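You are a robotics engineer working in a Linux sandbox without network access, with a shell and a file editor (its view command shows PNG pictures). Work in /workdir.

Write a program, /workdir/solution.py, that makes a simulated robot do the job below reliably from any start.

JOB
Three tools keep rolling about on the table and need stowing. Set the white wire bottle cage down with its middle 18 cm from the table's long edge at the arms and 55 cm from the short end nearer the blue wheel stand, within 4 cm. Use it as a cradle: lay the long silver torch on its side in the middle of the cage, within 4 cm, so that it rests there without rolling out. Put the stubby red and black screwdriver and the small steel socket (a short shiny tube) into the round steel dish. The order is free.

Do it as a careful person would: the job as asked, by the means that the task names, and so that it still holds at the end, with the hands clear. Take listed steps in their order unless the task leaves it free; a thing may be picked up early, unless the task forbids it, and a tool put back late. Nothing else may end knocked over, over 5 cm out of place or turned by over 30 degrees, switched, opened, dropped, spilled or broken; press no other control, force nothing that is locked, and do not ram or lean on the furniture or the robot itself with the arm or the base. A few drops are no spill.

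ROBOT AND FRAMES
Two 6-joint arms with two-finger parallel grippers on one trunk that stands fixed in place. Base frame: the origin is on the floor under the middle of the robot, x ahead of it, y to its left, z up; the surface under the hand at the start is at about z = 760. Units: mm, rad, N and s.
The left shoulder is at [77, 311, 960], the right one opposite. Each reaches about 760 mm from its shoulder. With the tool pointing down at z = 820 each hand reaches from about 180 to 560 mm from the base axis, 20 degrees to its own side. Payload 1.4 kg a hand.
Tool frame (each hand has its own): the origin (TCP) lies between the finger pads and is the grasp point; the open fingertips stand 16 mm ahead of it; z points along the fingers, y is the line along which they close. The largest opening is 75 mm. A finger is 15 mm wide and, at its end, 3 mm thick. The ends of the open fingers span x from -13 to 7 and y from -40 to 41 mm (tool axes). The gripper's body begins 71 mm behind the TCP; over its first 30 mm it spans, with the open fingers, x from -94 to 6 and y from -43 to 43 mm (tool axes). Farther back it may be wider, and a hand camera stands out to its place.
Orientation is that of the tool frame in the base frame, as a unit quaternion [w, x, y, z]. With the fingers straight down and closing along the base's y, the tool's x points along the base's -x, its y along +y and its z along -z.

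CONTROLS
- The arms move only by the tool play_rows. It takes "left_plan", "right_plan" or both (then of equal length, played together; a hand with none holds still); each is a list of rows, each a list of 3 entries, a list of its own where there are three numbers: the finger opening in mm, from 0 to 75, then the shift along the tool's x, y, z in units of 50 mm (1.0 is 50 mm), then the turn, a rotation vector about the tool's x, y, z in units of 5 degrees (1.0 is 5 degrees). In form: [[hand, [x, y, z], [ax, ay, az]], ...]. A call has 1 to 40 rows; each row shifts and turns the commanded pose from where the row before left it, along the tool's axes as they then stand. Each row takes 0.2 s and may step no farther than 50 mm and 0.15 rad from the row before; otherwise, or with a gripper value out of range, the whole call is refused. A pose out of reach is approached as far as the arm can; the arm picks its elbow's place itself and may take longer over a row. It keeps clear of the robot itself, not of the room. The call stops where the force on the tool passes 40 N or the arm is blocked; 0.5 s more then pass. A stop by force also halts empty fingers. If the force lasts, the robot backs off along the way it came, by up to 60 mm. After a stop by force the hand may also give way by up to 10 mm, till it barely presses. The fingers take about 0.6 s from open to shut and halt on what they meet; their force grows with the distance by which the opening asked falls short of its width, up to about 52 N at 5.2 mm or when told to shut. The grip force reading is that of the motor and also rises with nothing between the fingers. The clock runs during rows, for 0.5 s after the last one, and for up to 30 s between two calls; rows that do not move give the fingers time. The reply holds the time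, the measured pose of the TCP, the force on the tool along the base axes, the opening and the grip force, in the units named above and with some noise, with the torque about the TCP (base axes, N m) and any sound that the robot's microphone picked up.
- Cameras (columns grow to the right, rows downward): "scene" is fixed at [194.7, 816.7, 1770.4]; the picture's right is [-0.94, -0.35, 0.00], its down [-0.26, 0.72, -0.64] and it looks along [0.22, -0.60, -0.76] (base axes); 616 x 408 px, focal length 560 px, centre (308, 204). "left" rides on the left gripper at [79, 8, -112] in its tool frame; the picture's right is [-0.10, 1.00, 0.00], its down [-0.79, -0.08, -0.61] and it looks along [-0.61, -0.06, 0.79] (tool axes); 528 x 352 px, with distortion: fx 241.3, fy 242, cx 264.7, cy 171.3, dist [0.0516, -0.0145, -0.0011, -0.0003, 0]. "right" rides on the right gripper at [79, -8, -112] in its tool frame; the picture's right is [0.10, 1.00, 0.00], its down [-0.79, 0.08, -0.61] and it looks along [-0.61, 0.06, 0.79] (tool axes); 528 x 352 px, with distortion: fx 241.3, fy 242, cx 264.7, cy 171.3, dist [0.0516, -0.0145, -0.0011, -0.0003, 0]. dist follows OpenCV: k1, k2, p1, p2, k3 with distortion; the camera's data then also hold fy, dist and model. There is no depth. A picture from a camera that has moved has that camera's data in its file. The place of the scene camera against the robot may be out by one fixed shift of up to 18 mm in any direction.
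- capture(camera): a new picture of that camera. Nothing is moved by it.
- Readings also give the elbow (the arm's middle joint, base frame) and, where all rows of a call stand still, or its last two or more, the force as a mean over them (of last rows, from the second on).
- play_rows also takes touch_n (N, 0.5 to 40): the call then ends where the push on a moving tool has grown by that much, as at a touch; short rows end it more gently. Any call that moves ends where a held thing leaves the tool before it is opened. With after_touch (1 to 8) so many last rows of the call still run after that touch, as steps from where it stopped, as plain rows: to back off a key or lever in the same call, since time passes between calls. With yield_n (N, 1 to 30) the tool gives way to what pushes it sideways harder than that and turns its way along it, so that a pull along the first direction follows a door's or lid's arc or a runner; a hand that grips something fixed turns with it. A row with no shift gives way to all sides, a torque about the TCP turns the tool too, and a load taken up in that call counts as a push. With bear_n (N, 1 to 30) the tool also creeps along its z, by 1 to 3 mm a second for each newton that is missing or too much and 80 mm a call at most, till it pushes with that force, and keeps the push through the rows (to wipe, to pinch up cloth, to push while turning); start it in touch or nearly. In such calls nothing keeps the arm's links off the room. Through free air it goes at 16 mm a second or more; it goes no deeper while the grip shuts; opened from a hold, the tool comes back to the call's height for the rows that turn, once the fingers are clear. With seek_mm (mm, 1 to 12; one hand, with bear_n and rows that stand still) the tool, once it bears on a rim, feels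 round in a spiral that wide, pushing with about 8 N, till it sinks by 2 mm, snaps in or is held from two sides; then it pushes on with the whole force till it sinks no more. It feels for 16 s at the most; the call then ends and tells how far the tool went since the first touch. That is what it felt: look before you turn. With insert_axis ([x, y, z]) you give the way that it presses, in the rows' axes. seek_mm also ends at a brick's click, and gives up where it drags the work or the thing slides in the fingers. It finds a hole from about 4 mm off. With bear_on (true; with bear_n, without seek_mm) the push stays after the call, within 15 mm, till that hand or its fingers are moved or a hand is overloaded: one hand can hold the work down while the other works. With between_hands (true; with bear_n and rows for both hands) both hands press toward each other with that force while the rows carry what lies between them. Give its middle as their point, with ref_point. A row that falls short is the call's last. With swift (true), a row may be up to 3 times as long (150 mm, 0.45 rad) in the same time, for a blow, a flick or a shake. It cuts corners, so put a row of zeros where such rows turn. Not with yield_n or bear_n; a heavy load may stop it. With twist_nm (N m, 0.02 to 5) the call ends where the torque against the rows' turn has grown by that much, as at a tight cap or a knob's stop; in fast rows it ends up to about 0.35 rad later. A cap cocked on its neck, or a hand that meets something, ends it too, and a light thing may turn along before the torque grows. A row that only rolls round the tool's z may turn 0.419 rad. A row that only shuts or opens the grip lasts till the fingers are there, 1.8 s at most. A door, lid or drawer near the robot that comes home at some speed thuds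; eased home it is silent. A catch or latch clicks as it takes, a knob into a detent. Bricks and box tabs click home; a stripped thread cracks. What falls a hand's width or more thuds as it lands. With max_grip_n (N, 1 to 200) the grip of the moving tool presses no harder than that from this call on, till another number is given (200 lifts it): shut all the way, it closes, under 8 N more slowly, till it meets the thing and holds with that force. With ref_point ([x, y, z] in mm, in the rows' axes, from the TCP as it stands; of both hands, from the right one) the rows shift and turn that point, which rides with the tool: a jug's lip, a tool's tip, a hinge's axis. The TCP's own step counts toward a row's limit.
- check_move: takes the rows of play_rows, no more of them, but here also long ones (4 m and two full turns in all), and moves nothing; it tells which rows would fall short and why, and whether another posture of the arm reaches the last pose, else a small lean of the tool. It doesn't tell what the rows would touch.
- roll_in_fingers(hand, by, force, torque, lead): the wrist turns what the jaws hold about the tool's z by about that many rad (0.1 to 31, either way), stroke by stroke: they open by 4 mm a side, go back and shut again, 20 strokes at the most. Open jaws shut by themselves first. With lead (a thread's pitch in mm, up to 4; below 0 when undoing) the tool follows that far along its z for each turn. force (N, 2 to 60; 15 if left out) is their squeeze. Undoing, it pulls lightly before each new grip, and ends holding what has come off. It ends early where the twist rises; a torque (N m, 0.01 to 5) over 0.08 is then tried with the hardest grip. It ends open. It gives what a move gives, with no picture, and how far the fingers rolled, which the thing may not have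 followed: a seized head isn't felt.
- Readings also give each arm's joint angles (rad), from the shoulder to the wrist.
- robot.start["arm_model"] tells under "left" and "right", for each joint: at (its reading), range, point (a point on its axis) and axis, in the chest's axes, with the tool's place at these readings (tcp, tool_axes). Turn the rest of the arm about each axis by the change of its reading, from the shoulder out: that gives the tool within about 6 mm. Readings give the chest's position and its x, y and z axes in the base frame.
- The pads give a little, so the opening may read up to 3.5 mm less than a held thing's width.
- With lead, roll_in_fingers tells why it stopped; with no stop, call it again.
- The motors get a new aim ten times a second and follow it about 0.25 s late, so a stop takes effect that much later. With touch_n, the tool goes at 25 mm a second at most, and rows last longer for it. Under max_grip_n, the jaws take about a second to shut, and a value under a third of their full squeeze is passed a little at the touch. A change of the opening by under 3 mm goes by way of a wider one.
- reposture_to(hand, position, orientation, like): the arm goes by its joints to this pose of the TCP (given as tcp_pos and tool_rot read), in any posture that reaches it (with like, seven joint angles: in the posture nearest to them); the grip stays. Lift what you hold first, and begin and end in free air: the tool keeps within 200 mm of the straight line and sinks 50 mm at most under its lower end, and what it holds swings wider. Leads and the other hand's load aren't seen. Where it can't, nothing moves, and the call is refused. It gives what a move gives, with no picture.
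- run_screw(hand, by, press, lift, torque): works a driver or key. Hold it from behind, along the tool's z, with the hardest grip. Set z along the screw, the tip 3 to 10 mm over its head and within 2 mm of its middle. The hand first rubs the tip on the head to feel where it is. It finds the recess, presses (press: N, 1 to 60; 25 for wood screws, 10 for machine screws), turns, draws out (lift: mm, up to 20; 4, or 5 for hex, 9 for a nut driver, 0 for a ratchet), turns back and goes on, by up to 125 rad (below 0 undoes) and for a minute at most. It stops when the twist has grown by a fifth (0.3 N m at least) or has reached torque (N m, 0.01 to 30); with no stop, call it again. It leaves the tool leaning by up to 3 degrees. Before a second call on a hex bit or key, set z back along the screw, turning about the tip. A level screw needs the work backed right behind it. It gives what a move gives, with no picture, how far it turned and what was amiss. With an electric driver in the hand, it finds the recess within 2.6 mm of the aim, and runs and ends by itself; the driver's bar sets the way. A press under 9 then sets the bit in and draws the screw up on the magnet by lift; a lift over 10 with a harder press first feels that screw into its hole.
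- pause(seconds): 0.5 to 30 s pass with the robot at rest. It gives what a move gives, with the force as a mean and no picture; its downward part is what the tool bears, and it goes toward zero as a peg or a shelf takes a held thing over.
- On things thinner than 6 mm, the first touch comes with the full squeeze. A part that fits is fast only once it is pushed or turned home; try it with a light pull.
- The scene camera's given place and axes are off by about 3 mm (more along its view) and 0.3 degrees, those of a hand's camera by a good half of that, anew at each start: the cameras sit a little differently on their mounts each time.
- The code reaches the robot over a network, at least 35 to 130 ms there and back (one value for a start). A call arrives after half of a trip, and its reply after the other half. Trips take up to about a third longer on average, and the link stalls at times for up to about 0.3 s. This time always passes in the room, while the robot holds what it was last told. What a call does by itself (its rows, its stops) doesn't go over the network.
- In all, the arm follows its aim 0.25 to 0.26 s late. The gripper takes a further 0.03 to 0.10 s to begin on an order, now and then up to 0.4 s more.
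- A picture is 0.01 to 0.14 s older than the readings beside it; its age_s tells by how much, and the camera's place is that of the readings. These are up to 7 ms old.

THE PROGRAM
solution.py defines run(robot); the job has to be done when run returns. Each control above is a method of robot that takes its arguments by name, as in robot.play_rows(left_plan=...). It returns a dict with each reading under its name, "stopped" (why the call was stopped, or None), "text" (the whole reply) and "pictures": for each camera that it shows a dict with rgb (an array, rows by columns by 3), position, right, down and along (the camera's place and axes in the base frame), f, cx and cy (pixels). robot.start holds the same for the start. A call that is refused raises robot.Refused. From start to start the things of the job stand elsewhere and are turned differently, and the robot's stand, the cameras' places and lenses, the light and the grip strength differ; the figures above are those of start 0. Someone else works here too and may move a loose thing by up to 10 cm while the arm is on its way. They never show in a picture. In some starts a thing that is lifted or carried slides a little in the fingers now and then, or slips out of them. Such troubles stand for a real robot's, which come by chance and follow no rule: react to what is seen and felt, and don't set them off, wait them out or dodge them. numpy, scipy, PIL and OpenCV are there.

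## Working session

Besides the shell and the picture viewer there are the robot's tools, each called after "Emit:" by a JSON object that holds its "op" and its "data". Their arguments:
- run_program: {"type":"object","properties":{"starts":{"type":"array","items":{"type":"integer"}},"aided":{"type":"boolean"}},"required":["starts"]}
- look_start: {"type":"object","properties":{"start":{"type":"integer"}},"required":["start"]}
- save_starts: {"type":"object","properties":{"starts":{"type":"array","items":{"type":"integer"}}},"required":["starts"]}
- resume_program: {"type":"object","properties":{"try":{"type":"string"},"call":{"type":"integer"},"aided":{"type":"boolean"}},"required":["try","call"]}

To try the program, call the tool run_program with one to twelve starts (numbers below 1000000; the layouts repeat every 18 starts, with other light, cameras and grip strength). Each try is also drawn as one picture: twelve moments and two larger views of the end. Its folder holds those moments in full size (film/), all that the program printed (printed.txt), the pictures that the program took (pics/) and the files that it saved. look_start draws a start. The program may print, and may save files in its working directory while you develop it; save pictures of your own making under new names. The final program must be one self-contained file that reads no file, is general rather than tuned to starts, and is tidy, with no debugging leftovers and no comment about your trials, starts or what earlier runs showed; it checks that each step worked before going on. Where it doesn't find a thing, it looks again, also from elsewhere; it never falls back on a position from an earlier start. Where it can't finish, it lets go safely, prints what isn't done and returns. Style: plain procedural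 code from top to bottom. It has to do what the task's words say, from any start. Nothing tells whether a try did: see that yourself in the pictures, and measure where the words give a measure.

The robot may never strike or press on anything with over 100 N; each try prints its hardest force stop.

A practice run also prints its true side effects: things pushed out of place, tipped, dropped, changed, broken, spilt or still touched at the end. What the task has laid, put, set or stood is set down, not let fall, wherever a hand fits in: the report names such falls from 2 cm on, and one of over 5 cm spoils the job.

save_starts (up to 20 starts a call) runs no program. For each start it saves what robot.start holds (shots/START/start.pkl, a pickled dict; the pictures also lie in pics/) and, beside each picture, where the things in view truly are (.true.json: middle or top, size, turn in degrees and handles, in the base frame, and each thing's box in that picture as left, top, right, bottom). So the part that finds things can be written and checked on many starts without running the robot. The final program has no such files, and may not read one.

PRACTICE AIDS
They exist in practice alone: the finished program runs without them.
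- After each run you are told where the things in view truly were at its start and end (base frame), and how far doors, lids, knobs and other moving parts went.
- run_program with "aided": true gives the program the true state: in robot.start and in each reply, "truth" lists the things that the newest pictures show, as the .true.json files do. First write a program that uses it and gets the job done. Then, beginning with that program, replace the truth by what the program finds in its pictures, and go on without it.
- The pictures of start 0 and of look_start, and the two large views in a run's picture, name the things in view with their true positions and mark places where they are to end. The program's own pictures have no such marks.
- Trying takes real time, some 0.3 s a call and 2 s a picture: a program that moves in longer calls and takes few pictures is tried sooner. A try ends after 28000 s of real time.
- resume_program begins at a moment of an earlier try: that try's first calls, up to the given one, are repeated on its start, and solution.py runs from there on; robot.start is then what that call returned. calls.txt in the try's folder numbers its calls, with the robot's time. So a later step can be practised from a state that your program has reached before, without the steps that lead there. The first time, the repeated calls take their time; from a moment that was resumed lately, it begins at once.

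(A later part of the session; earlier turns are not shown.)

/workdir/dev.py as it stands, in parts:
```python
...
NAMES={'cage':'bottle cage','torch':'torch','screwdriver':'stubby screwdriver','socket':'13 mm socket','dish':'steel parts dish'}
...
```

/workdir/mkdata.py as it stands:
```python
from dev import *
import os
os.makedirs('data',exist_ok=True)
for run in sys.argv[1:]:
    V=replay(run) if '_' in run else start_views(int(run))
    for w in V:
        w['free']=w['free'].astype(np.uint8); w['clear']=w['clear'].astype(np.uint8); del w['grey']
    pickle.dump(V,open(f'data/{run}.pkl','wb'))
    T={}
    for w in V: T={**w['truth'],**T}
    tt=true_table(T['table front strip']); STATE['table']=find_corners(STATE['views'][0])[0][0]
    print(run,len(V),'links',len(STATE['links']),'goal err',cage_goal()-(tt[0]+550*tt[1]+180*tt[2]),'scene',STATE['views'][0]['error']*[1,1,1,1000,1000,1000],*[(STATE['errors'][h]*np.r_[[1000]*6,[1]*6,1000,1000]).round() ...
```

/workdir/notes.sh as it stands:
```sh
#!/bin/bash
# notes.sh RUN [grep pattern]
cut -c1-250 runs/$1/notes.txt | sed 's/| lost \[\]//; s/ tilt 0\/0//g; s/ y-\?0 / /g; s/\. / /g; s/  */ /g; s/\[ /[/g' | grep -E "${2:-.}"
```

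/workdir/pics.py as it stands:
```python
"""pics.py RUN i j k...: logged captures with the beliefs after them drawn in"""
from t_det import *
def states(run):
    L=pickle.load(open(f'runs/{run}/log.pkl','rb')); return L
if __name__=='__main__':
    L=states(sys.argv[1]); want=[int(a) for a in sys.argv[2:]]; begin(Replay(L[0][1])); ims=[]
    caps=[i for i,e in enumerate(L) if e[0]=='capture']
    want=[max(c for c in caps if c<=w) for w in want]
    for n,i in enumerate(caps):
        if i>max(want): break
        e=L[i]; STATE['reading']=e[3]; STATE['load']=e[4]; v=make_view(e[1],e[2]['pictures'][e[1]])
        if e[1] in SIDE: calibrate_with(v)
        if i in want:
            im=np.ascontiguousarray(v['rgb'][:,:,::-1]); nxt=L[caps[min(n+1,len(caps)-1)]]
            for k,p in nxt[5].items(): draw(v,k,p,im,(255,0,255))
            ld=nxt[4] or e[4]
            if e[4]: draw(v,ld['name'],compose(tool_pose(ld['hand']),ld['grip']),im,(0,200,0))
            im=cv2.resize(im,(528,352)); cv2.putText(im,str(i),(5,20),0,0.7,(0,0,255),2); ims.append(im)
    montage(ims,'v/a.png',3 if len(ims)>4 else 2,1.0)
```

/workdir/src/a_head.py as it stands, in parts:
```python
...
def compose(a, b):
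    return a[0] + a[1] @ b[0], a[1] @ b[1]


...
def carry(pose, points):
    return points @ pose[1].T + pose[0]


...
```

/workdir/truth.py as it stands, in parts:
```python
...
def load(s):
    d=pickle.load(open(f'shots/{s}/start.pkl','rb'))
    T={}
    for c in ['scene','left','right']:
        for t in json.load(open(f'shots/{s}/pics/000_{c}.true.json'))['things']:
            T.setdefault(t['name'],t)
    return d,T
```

Emit:
{"op": "run_program", "data": {"starts": [5,100,101,102,103,104], "aided": true}}

```text
start 5: the program ran to its end; ended at 289 s after 166 calls; force stops 0; side effects: none; picture: runs/019_start5/film.png
truly, at the start (base frame, mm): bottle cage middle [615.0, 172.0, 794.0], turned -126.0 degrees; table front strip top [499.0, 53.0, 760.0], turned -135.0 degrees; torch middle [421.0, 84.0, 782.0], turned 55.0 degrees; stubby screwdriver middle [266.0, -55.0, 776.0], turned 103.0 degrees; parts dish top [409.0, -139.0, 774.0], turned -40.0 degrees; 13 mm socket middle [192.0, -102.0, 774.0], turned -104.0 degrees; steel parts dish middle [409.0, -139.0, 781.0], turned -40.0 degrees; worn brake pad middle [412.0, -331.0, 765.0], turned -145.0 degrees; left pedal middle [502.0, -247.0, 772.0], turned -123.0 degrees; left pedal spindle middle [472.0, -294.0, 772.0], turned to -0.0 degrees (shut 0.0, open 360.0); new brake pad middle [453.0, -374.0, 765.0], turned -136.0 degrees; 16-tooth sprocket middle [332.0, -417.0, 761.0], turned -135.0 degrees; tyre lever middle [643.0, -132.0, 764.0], turned -51.0 degrees
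truly, at the end (base frame, mm): bottle cage middle [547.0, 20.0, 794.0], turned -145.0 degrees; table front strip top [499.0, 53.0, 760.0], turned -135.0 degrees; torch middle [528.0, 7.0, 787.0], turned -144.0 degrees; stubby screwdriver middle [421.0, -133.0, 790.0], turned 100.0 degrees; parts dish top [409.0, -139.0, 774.0], turned -40.0 degrees; 13 mm socket middle [376.0, -138.0, 788.0], turned -102.0 degrees; 16-tooth sprocket middle [332.0, -417.0, 761.0], turned -135.0 degrees; 18-tooth sprocket middle [407.0, -477.0, 761.0], turned -115.0 degrees; jockey wheel middle [140.0, -530.0, 767.0], turned -115.0 degrees; jockey wheel middle [185.0, -584.0, 767.0], turned -135.0 degrees; worn brake pad middle [412.0, -331.0, 765.0], turned -145.0 degrees; new brake pad middle [453.0, -374.0, 765.0], turned -136.0 degrees; worn brake pad middle [498.0, -421.0, 765.0], turned -127.0 degrees; gear tray middle [107.0, -587.0, 777.0], turned 125.0 degrees; 21-tooth sprocket middle [481.0, -537.0, 761.0], turned -95.0 degrees; left pedal spindle middle [472.0, -294.0, 772.0], turned to -0.0 degrees (shut 0.0, open 360.0)
truly, parts that move: left pedal spindle turns from 0 (shut) to 360 (open) degrees: -0 at the start, -0 to -0 on the way, -0 at the end; bell lever turns from 0 (shut) to 20 (open) degrees: -0 at the start, -0 to -0 on the way, -0 at the end; right pedal spindle turns from 0 (shut) to 360 (open) degrees: -0 at the start, -0 to -0 on the way, -0 at the end

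start 100: the program ran to its end; ended at 354 s after 210 calls; force stops 0; side effects: none; picture: runs/019_start100/film.png
truly, at the start (base frame, mm): bottle cage middle [644.0, 88.0, 794.0], turned 84.0 degrees; table front strip top [569.0, -18.0, 760.0], turned -135.0 degrees; torch middle [453.0, -1.0, 782.0], turned -133.0 degrees; stubby screwdriver middle [354.0, -111.0, 776.0], turned -82.0 degrees; parts dish top [477.0, -194.0, 774.0], turned -135.0 degrees; 13 mm socket middle [374.0, -276.0, 774.0], turned -149.0 degrees; steel parts dish middle [477.0, -194.0, 781.0], turned -135.0 degrees; worn brake pad middle [483.0, -402.0, 765.0], turned -145.0 degrees; left pedal middle [573.0, -318.0, 772.0], turned -123.0 degrees; left pedal spindle middle [542.0, -365.0, 772.0], turned to -0.0 degrees (shut 0.0, open 360.0); 16-tooth sprocket middle [403.0, -488.0, 761.0], turned -135.0 degrees; new brake pad middle [524.0, -445.0, 765.0], turned -136.0 degrees
truly, at the end (base frame, mm): bottle cage middle [622.0, -47.0, 794.0], turned 145.0 degrees; table front strip top [569.0, -18.0, 760.0], turned -135.0 degrees; torch middle [599.0, -32.0, 786.0], turned 143.0 degrees; stubby screwdriver middle [490.0, -197.0, 790.0], turned -79.0 degrees; parts dish top [477.0, -194.0, 774.0], turned -135.0 degrees; 13 mm socket middle [450.0, -213.0, 788.0], turned -179.0 degrees; 16-tooth sprocket middle [403.0, -488.0, 761.0], turned -135.0 degrees; jockey wheel middle [211.0, -601.0, 767.0], turned -115.0 degrees; worn brake pad middle [483.0, -402.0, 765.0], turned -145.0 degrees; jockey wheel middle [256.0, -655.0, 767.0], turned -135.0 degrees; 18-tooth sprocket middle [477.0, -548.0, 761.0], turned -115.0 degrees; derailleur clamp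 band middle [168.0, -661.0, 790.0], turned to 0.0 degrees (shut 0.0, open 100.0); new brake pad middle [524.0, -445.0, 765.0], turned -136.0 degrees; gear tray middle [178.0, -658.0, 777.0], turned 125.0 degrees; left pedal spindle middle [542.0, -365.0, 772.0], turned to -0.0 degrees (shut 0.0, open 360.0); front derailleur middle [149.0, -681.0, 782.0], turned -135.0 degrees
truly, parts that move: left pedal spindle turns from 0 (shut) to 360 (open) degrees: -0 at the start, -0 to -0 on the way, -0 at the end; bell lever turns from 0 (shut) to 20 (open) degrees: -0 at the start, -0 to -0 on the way, -0 at the end; right pedal spindle turns from 0 (shut) to 360 (open) degrees: -0 at the start, -0 to -0 on the way, -0 at the end; derailleur clamp band turns from 0 (shut) to 100 (open) degrees: 0 at the start, 0 to 0 on the way, 0 at the end; derailleur cage slides from 0 (shut) to 12 (open) mm: -0 at the start, -0 to -0 on the way, -0 at the end; lamp key slides from 0 (shut) to 2 (open) mm: -0 at the start, -0 to -0 on the way, -0 at the end

start 101: the program ran to its end; ended at 296 s after 173 calls; force stops 0; side effects: none; picture: runs/019_start101/film.png
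truly, at the start (base frame, mm): bottle cage middle [612.0, 214.0, 794.0], turned -81.0 degrees; table front strip top [499.0, 53.0, 760.0], turned -135.0 degrees; torch middle [424.0, 71.0, 782.0], turned -135.0 degrees; stubby screwdriver middle [263.0, -69.0, 776.0], turned -48.0 degrees; parts dish top [407.0, -124.0, 774.0], turned -135.0 degrees; 13 mm socket middle [319.0, -59.0, 774.0], turned -156.0 degrees; steel parts dish middle [407.0, -124.0, 781.0], turned -135.0 degrees; worn brake pad middle [412.0, -331.0, 765.0], turned -145.0 degrees; left pedal middle [502.0, -247.0, 772.0], turned -123.0 degrees; left pedal spindle middle [472.0, -294.0, 772.0], turned to -0.0 degrees (shut 0.0, open 360.0); 16-tooth sprocket middle [332.0, -417.0, 761.0], turned -135.0 degrees; new brake pad middle [453.0, -374.0, 765.0], turned -136.0 degrees
truly, at the end (base frame, mm): bottle cage middle [542.0, 18.0, 794.0], turned -95.0 degrees; table front strip top [499.0, 53.0, 760.0], turned -135.0 degrees; torch middle [542.0, -3.0, 788.0], turned -97.0 degrees; stubby screwdriver middle [403.0, -134.0, 790.0], turned -41.0 degrees; parts dish top [407.0, -124.0, 774.0], turned -135.0 degrees; 13 mm socket middle [427.0, -110.0, 788.0], turned 102.0 degrees; 16-tooth sprocket middle [332.0, -417.0, 761.0], turned -135.0 degrees; 18-tooth sprocket middle [407.0, -477.0, 761.0], turned -115.0 degrees; jockey wheel middle [185.0, -584.0, 767.0], turned -135.0 degrees; worn brake pad middle [412.0, -331.0, 765.0], turned -145.0 degrees; new brake pad middle [453.0, -374.0, 765.0], turned -136.0 degrees; derailleur clamp band middle [97.0, -591.0, 790.0], turned to 0.0 degrees (shut 0.0, open 100.0); gear tray middle [107.0, -587.0, 777.0], turned 125.0 degrees; worn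 brake pad middle [498.0, -421.0, 765.0], turned -127.0 degrees; 21-tooth sprocket middle [481.0, -537.0, 761.0], turned -95.0 degrees; left pedal spindle middle [472.0, -294.0, 772.0], turned to -0.0 degrees (shut 0.0, open 360.0)
truly, parts that move: left pedal spindle turns from 0 (shut) to 360 (open) degrees: -0 at the start, -0 to -0 on the way, -0 at the end; derailleur clamp band turns from 0 (shut) to 100 (open) degrees: 0 at the start, 0 to 0 on the way, 0 at the end; bell lever turns from 0 (shut) to 20 (open) degrees: -0 at the start, -0 to -0 on the way, -0 at the end; right pedal spindle turns from 0 (shut) to 360 (open) degrees: -0 at the start, -0 to -0 on the way, -0 at the end; derailleur cage slides from 0 (shut) to 12 (open) mm: -0 at the start, -0 to -0 on the way, -0 at the end

start 102: the program ran to its end; ended at 273 s after 166 calls; force stops 0; side effects: none; picture: runs/019_start102/film.png
truly, at the start (base frame, mm): bottle cage middle [417.0, 572.0, 794.0], turned -88.0 degrees; table front strip top [365.0, 340.0, 760.0], turned -90.0 degrees; torch middle [281.0, 290.0, 782.0], turned -100.0 degrees; stubby screwdriver middle [287.0, 126.0, 776.0], turned 92.0 degrees; parts dish top [439.0, 122.0, 774.0], turned -176.0 degrees; 13 mm socket middle [379.0, -126.0, 774.0], turned 172.0 degrees; steel parts dish middle [439.0, 122.0, 781.0], turned -176.0 degrees; worn brake pad middle [576.0, 7.0, 765.0], turned -100.0 degrees; left pedal spindle middle [592.0, 75.0, 772.0], turned to -0.0 degrees (shut 0.0, open 360.0); left pedal middle [580.0, 130.0, 772.0], turned -78.0 degrees; 16-tooth sprocket middle [580.0, -110.0, 761.0], turned -90.0 degrees; new brake pad middle [635.0, 6.0, 765.0], turned -91.0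 degrees
truly, at the end (base frame, mm): bottle cage middle [420.0, 349.0, 794.0], turned -84.0 degrees; table front strip top [365.0, 340.0, 760.0], turned -90.0 degrees; torch middle [423.0, 324.0, 786.0], turned -85.0 degrees; stubby screwdriver middle [451.0, 131.0, 790.0], turned 100.0 degrees; parts dish top [439.0, 122.0, 774.0], turned -176.0 degrees; 13 mm socket middle [409.0, 122.0, 788.0], turned 172.0 degrees; derailleur cage middle [522.0, -460.0, 806.0], slid to -0.0 (shut 0.0, open 12.0); derailleur clamp band middle [536.0, -399.0, 790.0], turned to 0.0 degrees (shut 0.0, open 100.0); front derailleur middle [536.0, -426.0, 782.0], turned -90.0 degrees; saddle middle [529.0, -620.0, 793.0], turned -167.0 degrees; gear tray middle [541.0, -390.0, 777.0], turned 170.0 degrees; jockey wheel middle [524.0, -326.0, 767.0], turned -70.0 degrees; bell lever middle [576.0, 468.0, 777.0], turned to -0.0 degrees (shut 0.0, open 20.0); jockey wheel middle [594.0, -332.0, 767.0], turned -90.0 degrees; bicycle bell middle [624.0, 485.0, 782.0], turned -70.0 degrees; tyre lever middle [610.0, 385.0, 764.0], turned 8.0 degrees
truly, parts that move: left pedal spindle turns from 0 (shut) to 360 (open) degrees: -0 at the start, -0 to -0 on the way, -0 at the end; derailleur cage slides from 0 (shut) to 12 (open) mm: -0 at the start, -0 to -0 on the way, -0 at the end; derailleur clamp band turns from 0 (shut) to 100 (open) degrees: 0 at the start, 0 to 0 on the way, 0 at the end; derailleur cable arm turns from 0 (shut) to 25 (open) degrees: -0 at the start, -0 to -0 on the way, -0 at the end; bell lever turns from 0 (shut) to 20 (open) degrees: -0 at the start, -0 to -0 on the way, -0 at the end; lamp key slides from 0 (shut) to 2 (open) mm: -0 at the start, -0 to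 -0 on the way, -0 at the end; right pedal spindle turns from 0 (shut) to 360 (open) degrees: -0 at the start, -0 to -0 on the way, -0 at the end

start 103: the program ran to its end; ended at 294 s after 172 calls; force stops 0; side effects: none; picture: runs/019_start103/film.png
truly, at the start (base frame, mm): bottle cage middle [596.0, 27.0, 794.0], turned -138.0 degrees; table front strip top [534.0, 18.0, 760.0], turned -135.0 degrees; torch middle [449.0, 64.0, 782.0], turned -125.0 degrees; stubby screwdriver middle [335.0, -82.0, 776.0], turned -128.0 degrees; parts dish top [414.0, -168.0, 774.0], turned -137.0 degrees; 13 mm socket middle [243.0, -151.0, 774.0], turned 20.0 degrees; steel parts dish middle [414.0, -168.0, 781.0], turned -137.0 degrees; worn brake pad middle [448.0, -367.0, 765.0], turned -145.0 degrees; left pedal spindle middle [507.0, -330.0, 772.0], turned to -0.0 degrees (shut 0.0, open 360.0); left pedal middle [537.0, -283.0, 772.0], turned -123.0 degrees; 16-tooth sprocket middle [368.0, -452.0, 761.0], turned -135.0 degrees; new brake pad middle [489.0, -409.0, 765.0], turned -136.0 degrees; right pedal spindle middle [578.0, -387.0, 772.0], turned to -0.0 degrees (shut 0.0, open 360.0); worn brake pad middle [533.0, -456.0, 765.0], turned -127.0 degrees; right pedal middle [622.0, -353.0, 772.0], turned -143.0 degrees; 18-tooth sprocket middle [442.0, -513.0, 761.0], turned -115.0 degrees
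truly, at the end (base frame, mm): bottle cage middle [583.0, -19.0, 794.0], turned -157.0 degrees; table front strip top [534.0, 18.0, 760.0], turned -135.0 degrees; torch middle [560.0, -29.0, 786.0], turned -157.0 degrees; stubby screwdriver middle [399.0, -163.0, 790.0], turned -139.0 degrees; parts dish top [414.0, -168.0, 774.0], turned -137.0 degrees; 13 mm socket middle [426.0, -198.0, 788.0], turned 56.0 degrees; 16-tooth sprocket middle [368.0, -452.0, 761.0], turned -135.0 degrees; jockey wheel middle [176.0, -565.0, 767.0], turned -115.0 degrees; 18-tooth sprocket middle [442.0, -513.0, 761.0], turned -115.0 degrees; worn brake pad middle [448.0, -367.0, 765.0], turned -145.0 degrees; jockey wheel middle [221.0, -620.0, 767.0], turned -135.0 degrees; new brake pad middle [489.0, -409.0, 765.0], turned -136.0 degrees; derailleur clamp band middle [133.0, -626.0, 790.0], turned to 0.0 degrees (shut 0.0, open 100.0); gear tray middle [142.0, -623.0, 777.0], turned 125.0 degrees; worn brake pad middle [533.0, -456.0, 765.0], turned -127.0 degrees; left pedal spindle middle [507.0, -330.0, 772.0], turned to -0.0 degrees (shut 0.0, open 360.0)
truly, parts that move: left pedal spindle turns from 0 (shut) to 360 (open) degrees: -0 at the start, -0 to -0 on the way, -0 at the end; right pedal spindle turns from 0 (shut) to 360 (open) degrees: -0 at the start, -0 to -0 on the way, -0 at the end; derailleur clamp band turns from 0 (shut) to 100 (open) degrees: 0 at the start, 0 to 0 on the way, 0 at the end; derailleur cage slides from 0 (shut) to 12 (open) mm: -0 at the start, -0 to -0 on the way, -0 at the end; bell lever turns from 0 (shut) to 20 (open) degrees: -0 at the start, -0 to -0 on the way, -0 at the end; lamp key slides from 0 (shut) to 2 (open) mm: -0 at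 the start, -0 to -0 on the way, -0 at the end

start 104: the program ran to its end; ended at 476 s after 280 calls; force stops 0; side effects: stubby screwdriver was let fall 2 cm into its place; picture: runs/019_start104/film.png
truly, at the start (base frame, mm): bottle cage middle [643.0, 223.0, 794.0], turned -166.0 degrees; table front strip top [534.0, 18.0, 760.0], turned -135.0 degrees; torch middle [460.0, 35.0, 782.0], turned -135.0 degrees; stubby screwdriver middle [261.0, -176.0, 776.0], turned 42.0 degrees; parts dish top [442.0, -159.0, 774.0], turned -135.0 degrees; 13 mm socket middle [243.0, -328.0, 774.0], turned 107.0 degrees; steel parts dish middle [442.0, -159.0, 781.0], turned -135.0 degrees; worn brake pad middle [448.0, -367.0, 765.0], turned -145.0 degrees; left pedal spindle middle [507.0, -330.0, 772.0], turned to -0.0 degrees (shut 0.0, open 360.0); left pedal middle [537.0, -283.0, 772.0], turned -123.0 degrees; 16-tooth sprocket middle [368.0, -452.0, 761.0], turned -135.0 degrees; new brake pad middle [489.0, -409.0, 765.0], turned -136.0 degrees; right pedal spindle middle [578.0, -387.0, 772.0], turned to -0.0 degrees (shut 0.0, open 360.0); worn brake pad middle [533.0, -456.0, 765.0], turned -127.0 degrees; right pedal middle [622.0, -353.0, 772.0], turned -143.0 degrees; 18-tooth sprocket middle [442.0, -513.0, 761.0], turned -115.0 degrees
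truly, at the end (base frame, mm): bottle cage middle [585.0, -17.0, 794.0], turned 172.0 degrees; table front strip top [534.0, 18.0, 760.0], turned -135.0 degrees; torch middle [551.0, -20.0, 785.0], turned 161.0 degrees; stubby screwdriver middle [441.0, -141.0, 790.0], turned 49.0 degrees; parts dish top [442.0, -159.0, 774.0], turned -135.0 degrees; 13 mm socket middle [460.0, -176.0, 788.0], turned 168.0 degrees; 16-tooth sprocket middle [368.0, -452.0, 761.0], turned -135.0 degrees; jockey wheel middle [176.0, -565.0, 767.0], turned -115.0 degrees; jockey wheel middle [221.0, -620.0, 767.0], turned -135.0 degrees; 18-tooth sprocket middle [442.0, -513.0, 761.0], turned -115.0 degrees; worn brake pad middle [448.0, -367.0, 765.0], turned -145.0 degrees; derailleur clamp band middle [133.0, -626.0, 790.0], turned to 0.0 degrees (shut 0.0, open 100.0); gear tray middle [142.0, -623.0, 777.0], turned 125.0 degrees; new brake pad middle [489.0, -409.0, 765.0], turned -136.0 degrees; front derailleur middle [113.0, -645.0, 782.0], turned -135.0 degrees; derailleur cage middle [79.0, -659.0, 806.0], slid to -0.0 (shut 0.0, open 12.0)
truly, parts that move: left pedal spindle turns from 0 (shut) to 360 (open) degrees: -0 at the start, -0 to -0 on the way, -0 at the end; right pedal spindle turns from 0 (shut) to 360 (open) degrees: -0 at the start, -0 to -0 on the way, -0 at the end; derailleur clamp band turns from 0 (shut) to 100 (open) degrees: 0 at the start, 0 to 0 on the way, 0 at the end; derailleur cage slides from 0 (shut) to 12 (open) mm: -0 at the start, -0 to -0 on the way, -0 at the end; bell lever turns from 0 (shut) to 20 (open) degrees: -0 at the start, -0 to -0 on the way, -0 at the end
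```

```bash
cd /workdir; ./notes.sh 019_start104 | tail -n +6 | cut -c1-190
```

```text
22 t=57 PICK screwdriver right at [-26 -0 5.] lean (0, 0) cost 0.0 open 64.0 
25 t=69 see right 0s | scre 0.79 e[-1 -2 -2] tilt 6/0 
30 t=72 see right 0s | scre 0.79 e[0 -2 -2] y-1 tilt 6/0 
35 t=76 close_in short 1.3 [0.9 0.7 -0.7] F [-0.8, -2.0, 1.1]
41 t=79 grip screwdriver [0.7 0.8] tcp moved [-1 -1 -1.] rot [-0 1 -0.] e[0 -1 -4] y-1 tilt 7/0 gap 34.8
42 t=79 see right+scene 2s | dish 0.72 e[0 1 0] | torc 0.54 e[0 0 -2] y1 tilt 3/0 | cage 0.36 e[-1 -3 0] | sock 0.62 e[1 0 0] | lost ['screwdriver']
43 t=79 PLACE [434 -183 795.] lean (1, 0) open 53.0 
47 t=85 grip screwdriver [0.9 1 ] tcp moved [-9 1 7.] rot [0 47 -3.] e[-11 -12 -32] y2 tilt 53/1 gap 34.8
48 t=85 see right+scene 2s | dish 0.69 e[0 0 0] | torc 0.46 e[0 0 -2] y1 tilt 3/0 | cage 0.33 e[-1 -3 0] | sock 0.63 e[1 0 0] | lost ['screwdriver']
49 t=85 PLACE [417 -179 803.] lean (48, 8) open 64.0 
53 t=92 grip screwdriver [0.8 1 ] tcp moved [-2 -1 -1.] rot [0 0 0.] e[5 14 -32] y11 tilt 7/47 gap 34.8
54 t=92 see right+scene 2s | dish 0.63 e[-1 -3 0] | torc 0.51 e[0 0 -2] y1 tilt 3/0 | cage 0.31 e[-1 -3 0] | sock 0.62 e[1 0 0] | lost ['screwdriver']
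55 t=92 PLACE [415 -184 801.] lean (48, 8) open 53.0 
62 t=99 close_in short 1.5 [-1.4 -0.2 -0.4] F [0.4, 0.3, 1.1]
69 t=105 see right 0s | dish 0.50 e[0 -1 0] | scre 0.75 e[-6 -1 -2] y8 tilt 6/0 MOVED 10 [435 -142 788.] | cage 0.24 e[-1 -3 0] 
70 t=105 PICK socket right at [7 1 -0.] lean (10, 0) cost 0.1 open 48.0 
73 t=118 see right 1s | sock 0.65 e[1 -1 0] 
79 t=122 see right 1s | sock 0.65 e[1 -1 0] 
85 t=128 close_in short 1.0 [1 -0 0.1] F [-2.7, 2.8, 0.6]
91 t=132 grip socket [0.4 0.5] tcp moved [2 2 -1.] rot [-1 -0 0.] e[0 -4 -3] gap 18.1
92 t=132 see right+scene 1s | dish 0.61 e[0 -1 0] | scre 0.74 e[-5 -2 -2] y7 tilt 6/0 | torc 0.54 e[0 0 -2] y2 tilt 3/0 | cage 0.26 e[-1 -3 0] | lost ['socket']
93 t=132 PLACE [463 -174 797.] lean (10, -1) open 48.0 
97 t=138 grip socket [0.4 0.6] tcp moved [1 -0 4.] rot [-4 -3 1.] e[6 -1 -2] tilt 5/1 gap 18.1
98 t=138 see right+scene 1s | dish 0.58 e[0 -1 0] | scre 0.81 e[0 -2 -2] tilt 6/0 | cage 0.28 e[-1 -3 0] | lost ['socket']
99 t=138 PLACE [462 -177 798.] lean (8, -5) open 48.0 
105 t=144 close_in short 1.2 [0.9 -0.3 -0.8] F [2.8, 1.8, 0.8]
112 t=150 see right 1s | dish 0.80 e[1 -1 0] | scre 0.84 e[0 -2 -2] y-1 tilt 6/0 | sock 0.60 e[0 -1 0] 
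113 t=150 PICK cage left at [60 -37 58.] lean (21, 5) cost 0.9 open 35.0 
117 t=165 see left 1s | cage 0.41 e[-1 -2 0] 
121 t=168 see left 1s | cage 0.47 e[-1 -1 0] 
128 t=174 close_in short 1.5 [0.2 -1.3 0.9] F [-1.4, 0.6, 1.1]
134 t=178 grip cage [0.4 0.9] tcp moved [-0 -1 0.] rot [8 1 4.] e[-1 0 0] y-1 tilt 6/6 gap 3.9
135 t=178 see left+scene 2s | dish 0.76 | scre 0.79 e[0 -3 -2] y-1 tilt 6/0 | torc 0.55 e[0 0 -2] y2 tilt 3/0 | sock 0.54 e[0 -1 0] | lost ['cage']
136 t=178 PLACE [533 34 818.] lean (24, 11) open 35.0 
140 t=183 grip cage [0.4 0.8] tcp moved [0 0 0.] rot [0 0 1.] e[0 -1 -1] tilt 0/1 gap 3.9
141 t=183 see left+scene 2s | dish 0.74 e[0 0 0] | scre 0.76 e[0 -3 -2] y-1 tilt 6/0 | torc 0.53 e[0 0 -2] y2 tilt 3/0 | sock 0.51 e[0 -1 0] | lost ['cage']
142 t=183 PLACE [533 34 818.] lean (25, 11) open 35.0 
150 t=191 close_in short 1.1 [-0.3 -0.6 0.8] F [0.8, -0.3, 1.3]
157 t=198 see left 1s | dish 0.68 e[0 0 0] | cage 0.60 e[-1 -1 0] 
158 t=198 PICK torch right at [76 -0 2.] lean (30, 0) cost 0.6 open 74.0 
162 t=215 see right 1s | dish 0.64 e[1 0 0] | scre 0.67 e[0 -2 -2] tilt 6/0 | torc 0.49 e[1 1 -2] y1 tilt 3/0 | cage 0.50 e[-2 -1 0] 
167 t=219 see right 1s | dish 0.60 e[1 0 0] | scre 0.60 e[-2 -2 -2] y-2 tilt 6/0 | torc 0.48 e[1 1 -2] tilt 3/0 | cage 0.45 e[-2 -1 0] 
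174 t=225 close_in short 1.3 [-0.1 0 -1.3] F [1.7, 0.7, -2.0]
180 t=230 grip torch [0.6 0.7] tcp moved [1 0 -1.] rot [-0 -0 -0.] e[1 0 -2] tilt 6/2 gap 43.4
181 t=230 see right+scene 3s | dish 0.57 e[0 1 0] | scre 0.65 e[-1 -2 -2] y-2 tilt 6/0 | cage 0.38 e[-2 -1 0] | sock 0.47 e[0 -1 0] | lost ['torch']
182 t=230 PLACE [486 3 789.] lean (31, 0) open 63.0 
186 t=237 grip torch [0.6 0.7] tcp moved [-5 1 -3.] rot [-2 13 -7.] e[-4 9 -15] y7 tilt 16/1 gap 43.4
187 t=237 see right+scene 3s | dish 0.59 e[0 1 0] | scre 0.67 e[-1 -2 -2] tilt 6/0 | cage 0.38 e[-2 -1 0] | sock 0.40 e[1 -2 0] | lost ['torch']
188 t=237 PLACE [310 -249 781.] lean (43, 0) open 74.0 SPARE
192 t=246 grip torch [0.6 0.7] tcp moved [5 -1 2.] rot [-2 1 1.] e[-6 4 -20] y7 tilt 5/12 gap 43.4
193 t=246 see right+scene 3s | dish 0.62 e[1 0 0] | scre 0.72 e[0 -2 -2] tilt 6/0 | cage 0.33 e[-1 -1 0] | sock 0.44 e[1 -1 0] | lost ['torch']
194 t=246 PLACE [308 -253 784.] lean (44, 0) open 74.0 SPARE
203 t=257 close_in short 1.2 [-1 0.4 0.5] F [-2.9, 1.6, 1.9]
210 t=263 see right 1s | dish 0.56 e[1 -2 0] | scre 0.56 e[0 -2 -2] tilt 6/0 | torc 0.56 e[0 0 -2] tilt 3/0 MOVED 11 [331 -173 780.] | lost ['cage']
213 t=268 see right 2s | dish 0.66 e[0 -1 0] | scre 0.70 e[0 -2 -2] tilt 6/0 | torc 0.58 e[0 0 -2] tilt 3/0 | cage 0.37 e[-2 -2 0] y1 | sock 0.60 e[1 0 0] 
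214 t=268 PICK torch right at [76 -0 2.] lean (30, 0) cost 0.6 open 74.0 
217 t=278 see right 1s | dish 0.60 e[0 -1 0] | torc 0.53 e[0 0 -2] tilt 3/0 | sock 0.48 e[1 -1 0] 
220 t=280 see right 0s | dish 0.54 e[0 -1 0] | torc 0.50 e[0 0 -2] tilt 3/0 | sock 0.40 e[2 1 0] 
227 t=286 close_in short 0.5 [-0.4 -0.3 -0.2] F [-1.1, 1.0, -2.5]
233 t=290 grip torch [0.6 0.7] tcp moved [4 0 -1.] rot [-4 15 -4.] e[-9 -1 -22] y7 tilt 19/2 gap 43.5
234 t=290 see right+scene 3s | dish 0.61 e[1 -1 0] | scre 0.71 e[0 -3 -2] y-1 tilt 6/0 | cage 0.31 e[-2 -2 0] | sock 0.42 e[2 0 0] | lost ['torch']
235 t=290 PLACE [484 2 789.] lean (48, -9) open 74.0 
239 t=300 grip torch [0.5 0.8] tcp moved [-9 3 5.] rot [0 -7 -1.] e[-1 10 -18] y5 tilt 3/18 gap 43.5
240 t=300 see right+scene 3s | dish 0.60 e[0 0 0] | scre 0.63 e[0 -3 -2] y-1 tilt 6/0 | cage 0.35 e[-1 -2 0] | sock 0.44 e[1 -1 0] | lost ['torch']
241 t=300 PLACE [313 -248 789.] lean (38, 0) open 74.0 SPARE
245 t=310 grip torch [0.6 0.7] tcp moved [4 -2 -5.] rot [-1 7 1.] e[-9 -1 -21] y7 tilt 12/7 gap 43.3
246 t=310 see right+scene 3s | dish 0.63 e[1 -1 0] | scre 0.69 e[1 -1 -2] tilt 6/0 | cage 0.34 e[-1 -2 0] | sock 0.45 e[1 -1 0] | lost ['torch']
247 t=310 PLACE [311 -252 784.] lean (45, 0) open 74.0 SPARE
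261 t=325 close_in short 2.9 [2.5 0.3 1.4] F [1.8, -0.6, 5.2]
268 t=331 see right 1s | dish 0.56 e[0 -2 0] | scre 0.55 e[1 -1 -2] y1 tilt 6/0 | torc 0.59 e[0 0 -2] y1 tilt 3/0 MOVED 14 [336 -170 780.] | lost ['cage']
271 t=336 see right 2s | dish 0.67 e[0 -1 0] | scre 0.69 e[0 -2 -2] tilt 6/0 | torc 0.58 e[0 0 -2] y1 tilt 3/0 | cage 0.34 e[-1 -2 0] y1 | sock 0.62 e[1 -1 0] 
272 t=336 PICK torch right at [76 -0 2.] lean (30, 0) cost 0.6 open 74.0 
275 t=347 see right 1s | dish 0.59 e[0 -2 0] | torc 0.54 e[0 0 -2] tilt 3/0 | sock 0.50 e[0 -1 0] 
281 t=351 see right 1s | dish 0.55 e[0 -2 0] | torc 0.50 e[0 0 -2] tilt 3/0 | sock 0.42 e[2 0 0] 
286 t=356 close_in short 1.1 [0.4 -0.5 -0.9] F [-0.1, -1.3, 1.5]
292 t=360 grip torch [0.6 0.7] tcp moved [3 -1 -3.] rot [-5 12 -4.] e[-8 1 -19] y7 tilt 17/2 gap 43.2
293 t=360 see right+scene 3s | dish 0.61 e[0 -1 0] | scre 0.70 e[1 -2 -2] y-1 tilt 6/0 | cage 0.30 e[-1 -2 0] y1 | sock 0.44 e[1 -1 0] | lost ['torch']
294 t=360 PLACE [485 1 787.] lean (45, -9) open 74.0 
298 t=370 grip torch [0.6 0.7] tcp moved [-6 1 1.] rot [-4 -1 0.] e[1 9 -17] y7 tilt 2/16 gap 43.2
299 t=370 see right+scene 3s | dish 0.61 e[0 0 0] | scre 0.64 e[0 -2 -2] y-1 tilt 6/0 | cage 0.37 e[-1 -2 0] y1 | sock 0.46 e[1 -1 0] | lost ['torch']
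300 t=370 PLACE [309 -250 783.] lean (41, -1) open 74.0 SPARE
304 t=380 grip torch [0.6 0.7] tcp moved [5 -0 -0.] rot [1 2 0.] e[-8 4 -20] y8 tilt 7/10 gap 43.2
305 t=380 see right+scene 3s | dish 0.62 e[0 -1 0] | scre 0.72 e[1 -1 -2] tilt 6/0 | cage 0.34 e[-1 -2 0] y1 | sock 0.47 e[1 -1 0] | lost ['torch']
306 t=380 PLACE [308 -254 783.] lean (43, 0) open 74.0 SPARE
315 t=390 close_in short 0.7 [-0.2 0.5 0.4] F [-1.1, 0.6, 2.7]
322 t=397 see right 1s | dish 0.56 e[0 -2 0] | torc 0.55 e[0 1 -2] tilt 3/0 MOVED 11 [333 -174 780.] | lost ['cage']
325 t=403 see right 2s | dish 0.67 e[0 -2 0] | scre 0.78 e[0 -2 -2] y-1 tilt 6/0 | torc 0.57 e[0 1 -2] tilt 3/0 | cage 0.46 e[-1 -2 0] y1 | sock 0.62 e[1 -1 0] 
326 t=403 PICK torch right at [76 -0 2.] lean (30, 0) cost 0.6 open 74.0 
329 t=411 see right 1s | dish 0.59 e[0 -2 0] | torc 0.53 e[0 0 -2] tilt 3/0 | sock 0.47 e[0 -1 0] 
335 t=415 see right 0s | dish 0.54 e[0 -2 0] | torc 0.50 e[1 0 -2] tilt 3/0 | sock 0.42 e[2 0 0] 
341 t=421 close_in short 1.4 [1 0.2 -0.9] F [1.2, -0.4, -4.0]
347 t=424 grip torch [0.6 0.7] tcp moved [3 -0 -2.] rot [-4 14 -4.] e[-6 0 -21] y6 tilt 19/2 gap 43.3
348 t=424 see right+scene 3s | dish 0.61 e[0 -1 0] | scre 0.72 e[0 -3 -2] y-1 tilt 6/0 | cage 0.34 e[-1 -2 0] | sock 0.43 e[1 0 0] | lost ['torch']
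349 t=424 PLACE [485 2 788.] lean (47, -9) open 74.0 
353 t=434 grip torch [0.5 0.7] tcp moved [-4 0 -1.] rot [-0 -8 -0.] e[2 4 -10] y4 tilt 4/17 gap 43.3
354 t=434 see right+scene 3s | dish 0.61 e[0 0 0] | scre 0.72 e[0 -3 -2] y-1 tilt 6/0 | cage 0.39 e[-1 -2 0] | sock 0.46 e[1 -1 0] | lost ['torch']
355 t=434 PLACE [490 2 788.] lean (38, 0) open 63.0 
371 t=451 close_in short 1.1 [-0.9 -0.1 0.7] F [-0.2, 0.3, -2.9]
378 t=458 see right 2s | dish 0.61 e[0 0 0] | scre 0.64 e[-1 -2 -2] y-1 tilt 6/0 | torc 0.34 e[0 1 -1] y1 tilt 3/4 | cage 0.51 e[0 0 0] | sock 0.44 e[1 -1 0] 
381 t=463 see right 3s | dish 0.77 e[0 -1 0] | scre 0.86 e[-1 -2 -2] tilt 6/0 | torc 0.48 e[-1 -1 -1] y3 tilt 3/4 | sock 0.58 e[0 -1 0] | lost ['cage']
384 t=469 see right 1s | dish 0.68 e[0 -1 0] | torc 0.45 e[-2 0 -1] y2 tilt 3/4 | cage 0.58 e[-1 0 0] 
387 t=476 see scene 2s | dish 0.71 | scre 0.80 e[-1 -2 -2] tilt 6/0 | torc 0.43 e[-1 0 -1] y2 tilt 3/4 | cage 0.44 e[-1 -1 0] | sock 0.53 e[0 -1 0] 
```

```bash
cd /workdir; cat t_grip.py; grep -l "rot \[ 1. 49" runs/*/notes.txt; ls runs; python pics.py 019_start104 45 46 184 185 231 232
```

```text
"""t_grip.py RUN...: in-hand fits from the planned grip, against truth"""
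from t_det import *
def err(name,pose,t):
    c=carry(pose,{"cage":34*Z}.get(name,0*Z)); up=pose[1][2,0 if name=="socket" else 2]
    tilt=np.degrees(np.arcsin(abs(pose[1][2,0])) if name in("torch","screwdriver") else np.arccos(min(abs(up),1)))
    return " e%s y%.0f tilt %.0f/%.0f"%((c-t["centre"]).round().astype(int),0 if is_round(name,pose) else (np.degrees(heading(pose[1][:,0]))-t["yaw"]+180)%360-180,tilt,t["tilt"])
names=sys.argv[1].split(',')
for run in sys.argv[2:]:
    L=pickle.load(open(f'runs/{run}/log.pkl','rb')); begin(Replay(L[0][1])); grip=None; V=[]
    for i,e in enumerate(L):
        if e[0]!='capture': continue
        STATE['reading']=e[3]; STATE['load']=e[4] and dict(e[4]); v=make_view(e[1],e[2]['pictures'][e[1]])
        if e[1] in SIDE: calibrate_with(v); V=[]; T={}
        if not e[4]: grip=None; continue
        name=e[4]['name']; grip=grip or e[4]['grip']
        if name not in names: continue
        add_cues(v); V.append(v); T={**T,**{t['name']:t for t in e[2]['truth']}}
        if L[i+1][0]=='capture': continue
        STATE['load']['grip']=grip; t0=time.time(); r=renew_grip(V); g=STATE['load']['grip']
        if NAMES[name] in T: print(run,i,name,len(V),np.round(r,2),'%.1fs'%(time.time()-t0),'plan',err(name,compose(tool_pose(e[4]['hand']),grip),T[NAMES[name]]),'| fit',err(name,compose(tool_pose(e[4]['hand']),g),T[NAMES[name]]),np.degrees(rotvec(g[1]@grip[1].T)).round())
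runs/018_start0/notes.txt
002_start6
003_start6
004_start15
005_start0
009_start3
010_start0
010_start2
011_start18
012_start3
012_start41
012_start6
013_start15
013_start18
013_start3
014_start1
014_start10
014_start11
014_start13
014_start16
014_start21
014_start36
014_start4
014_start6
014_start7
014_start8
014_start9
015_start12
015_start14
015_start2
015_start5
016_start17
016_start20
016_start25
016_start5
017_start17
017_start20
017_start30
017_start46
017_start51
018_start0
018_start17
018_start21
018_start5
018_start7
019_start100
019_start101
019_start102
019_start103
019_start104
019_start5
```

View /workdir/v/a.png

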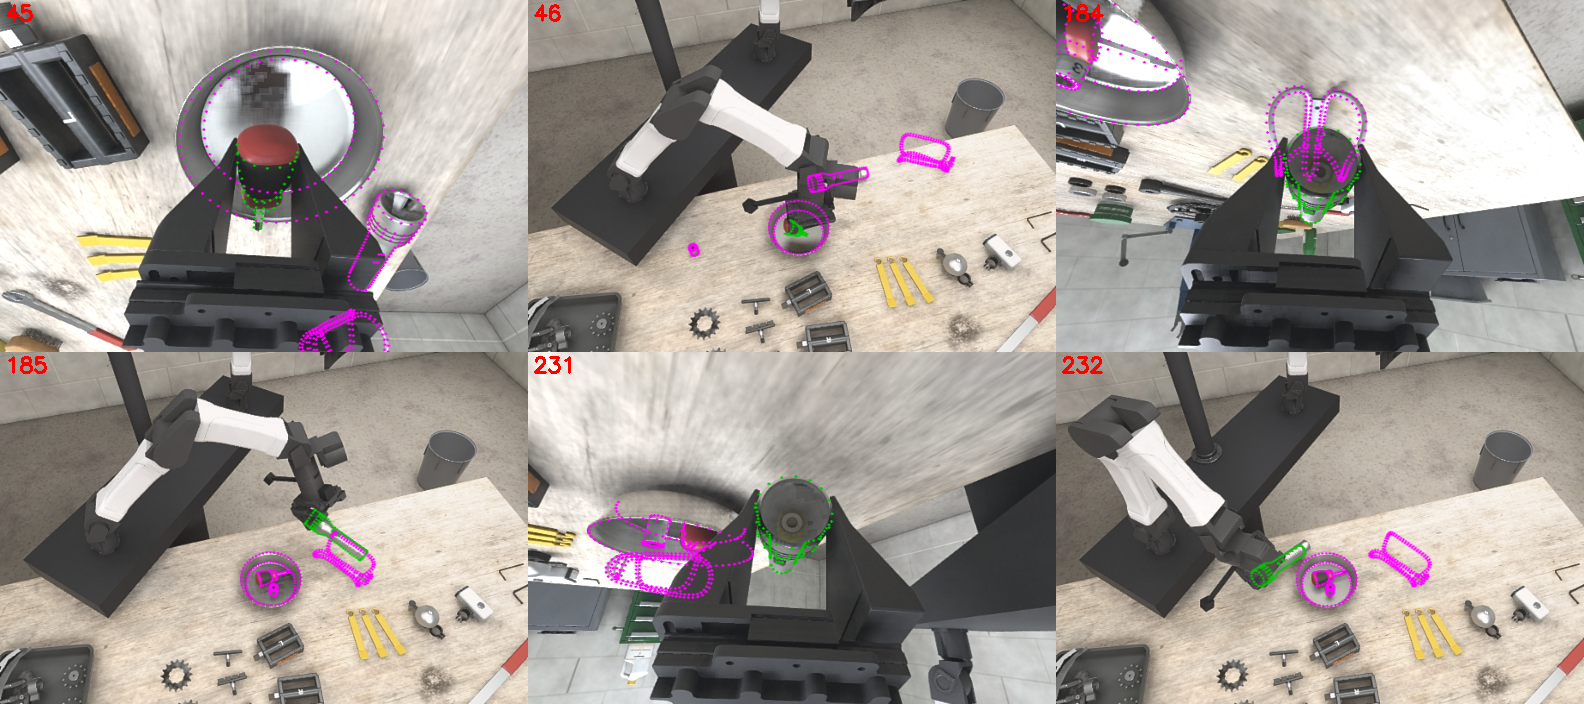

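```bash
cd /workdir; export OMP_NUM_THREADS=1; (python mkdata.py 018_start0 018_start17 018_start21 018_start7 019_start100 019_start101 | cut -c1-70 & python mkdata.py 018_start5 019_start102 019_start103 019_start104 019_start5 | cut -c1-70; wait); du -sh data; df -h . | tail -1
cat > mkgrip.py <<'E'
from t_det import *
import os
D=[]
for f in sorted(glob.glob('data/*_*.pkl')):
    n=f[5:-4]
    if n<'012': continue
    V=pickle.load(open(f,'rb')); grip=None
    for i,w in enumerate(V):
        if not w['load']: grip=None; continue
        grip=grip or w['load']['grip']; name=w['load']['name']
        if w['camera']=='scene' or i+1==len(V) or V[i+1]['camera']!='scene' or not V[i+1]['load']: continue
        T={**V[i+1]['truth'],**w['truth']}
        if NAMES[name] not in T: continue
        t=T[NAMES[name]]; c=carry(compose(w['tool'],grip),{'cage':34*Z}.get(name,0*Z))
        D.append(dict(id=f'{n}:{i}',name=name,grip=grip,tool=w['tool'],truth=t,hand=w['camera'],views=[{k:v[k] for k in ('rgb','pose','matrix','dist','shape','free','clear','camera','table')} for v in V[i:i+2]],e=(np.array(t['centre'])-c)@w['tool'][1]))
for name in ('torch','screwdriver','socket','cage'):
    d=[x for x in D if x['name']==name]
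    for x in d:
        for v in x['views']: v['rgb']=cv2.imencode('.png',v['rgb'])[1]; v['free'],v['clear']=[np.packbits(v[k]>0) for k in ('free','clear')]
    pickle.dump(d,open(f'feat/grip_{name}.pkl','wb')); E=np.array([x['e'] for x in d]); print(name,len(d),'true - planned, tool axes: median',np.median(E,0),'sd',E.std(0))
    print('   ',[(x['id'],x['e'].round().tolist()) for x in d if np.linalg.norm(x['e']-np.median(E,0))>6])
E
python mkgrip.py; ls -la feat
```

```text
018_start0 41 links 112 goal err [-0.15  0.13] scene [  6.73  -8.56 -1
018_start17 40 links 110 goal err [ 1.23 -1.81] scene [ -0.76   1.45 -
018_start21 47 links 131 goal err [2.94 0.99] scene [-3.3  -1.48 -3.53
018_start7 42 links 115 goal err [3.57 1.72] scene [ 7.99 -0.85 -8.   
019_start100 50 links 135 goal err [ 5.61 -0.14] scene [  2.2  -10.43 
019_start101 42 links 115 goal err [-1.78 -2.16] scene [ -7.07  -1.14 
018_start5 87 links 284 goal err [1.02 0.78] scene [-6.4   2.98 -6.74 
019_start102 41 links 107 goal err [2.79 0.18] scene [  2.9    4.29 -1
019_start103 40 links 110 goal err [-0.59 -1.71] scene [ 6.27  3.9  -9
019_start104 71 links 193 goal err [ 2.95 -0.87] scene [ -3.9   -4.81 
019_start5 43 links 121 goal err [1.23 0.71] scene [-6.54  2.36 -7.88 
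1.8G	data
/dev/vda        252G  5.4G   76G   7% /
torch 68 true - planned, tool axes: median [-1.28  0.14 -3.08] sd [2.23 1.52 1.82]
    [('014_start10:32', [4.0, -3.0, -1.0]), ('018_start0:33', [-4.0, 2.0, 3.0]), ('019_start100:33', [6.0, -4.0, -5.0]), ('019_start100:35', [5.0, -3.0, -4.0]), ('019_start5:36', [-2.0, 0.0, 6.0])]
screwdriver 56 true - planned, tool axes: median [ 0.66  0.11 -3.7 ] sd [2.47 1.51 4.59]
    [('014_start10:9', [5.0, -5.0, 30.0]), ('018_start7:10', [7.0, -0.0, -4.0])]
socket 62 true - planned, tool axes: median [ 0.61  0.08 -0.29] sd [1.97 1.04 2.35]
    [('018_start21:17', [-0.0, 2.0, 8.0]), ('018_start21:19', [1.0, 1.0, 8.0]), ('019_start103:17', [3.0, -0.0, 9.0]), ('019_start103:19', [2.0, 0.0, 9.0])]
cage 58 true - planned, tool axes: median [ 1.59 -0.27 -0.6 ] sd [3.9  5.72 4.58]
    [('014_start1:21', [7.0, 1.0, 7.0]), ('014_start1:23', [8.0, 1.0, 7.0]), ('014_start13:25', [1.0, -7.0, -4.0]), ('014_start13:27', [0.0, -9.0, -5.0]), ('014_start36:21', [5.0, 5.0, -2.0]), ('014_start36:23', [7.0, 5.0, -3.0]), ('014_start36:25', [5.0, 6.0, -3.0]), ('014_start4:30', [-1.0, -5.0, -4.0]), ('014_start4:32', [-2.0, -7.0, -3.0]), ('015_start12:21', [1.0, 10.0, -4.0]), ('015_start12:23', [2.0, 11.0, -5.0]), ('015_start14:21', [4.0, -8.0, -1.0]), ('015_start14:23', [4.0, -7.0, -2.0]), ('015_start2:21', [2.0, 9.0, -11.0]), ('015_start2:23', [3.0, 11.0, -10.0]), ('016_start25:50', [9.0, 6.0, 1.0]), ('016_start25:52', [8.0, 7.0, 2.0]), ('016_start5:53', [4.0, -1.0, 5.0]), ('018_start0:24', [5.0, -10.0, 10.0]), ('018_start0:26', [22.0, -12.0, 19.0]), ('018_start7:26', [4.0, -8.0, 5.0]), ('018_start7:28', [4.0, -6.0, 7.0]), ('019_start102:24', [4.0, 12.0, -4.0]), ('019_start102:26', [3.0, 11.0, -5.0]), ('019_start103:24', [2.0, -8.0, -4.0]), ('019_start103:26',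 [2.0, -9.0, -4.0]), ('019_start104:26', [3.0, -10.0, -3.0]), ('019_start104:28', [4.0, -9.0, -4.0])]
total 236904
drwxr-xr-x  2 agent agent     4096 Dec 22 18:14 .
drwxr-xr-x 11 agent agent     4096 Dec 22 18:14 ..
-rw-r--r--  1 agent agent  4461250 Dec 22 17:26 f1.pkl
-rw-r--r--  1 agent agent  4511429 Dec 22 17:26 f2.pkl
-rw-r--r--  1 agent agent 18911734 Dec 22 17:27 g.pkl
-rw-r--r--  1 agent agent  8990326 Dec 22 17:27 g1.pkl
-rw-r--r--  1 agent agent  9078281 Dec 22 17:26 g2.pkl
-rw-r--r--  1 agent agent 46955527 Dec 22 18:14 grip_cage.pkl
-rw-r--r--  1 agent agent 44815099 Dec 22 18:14 grip_screwdriver.pkl
-rw-r--r--  1 agent agent 49837075 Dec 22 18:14 grip_socket.pkl
-rw-r--r--  1 agent agent 54973760 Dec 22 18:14 grip_torch.pkl
-rw-r--r--  1 agent agent      196 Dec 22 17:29 w_cage.pkl
-rw-r--r--  1 agent agent      164 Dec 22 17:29 w_dish.pkl
-rw-r--r--  1 agent agent      284 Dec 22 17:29 w_lying socket.pkl
-rw-r--r--  1 agent agent      316 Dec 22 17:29 w_screwdriver.pkl
-rw-r--r--  1 agent agent      292 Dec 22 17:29 w_socket.pkl
-rw-r--r--  1 agent agent      372 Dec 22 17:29 w_torch.pkl
```

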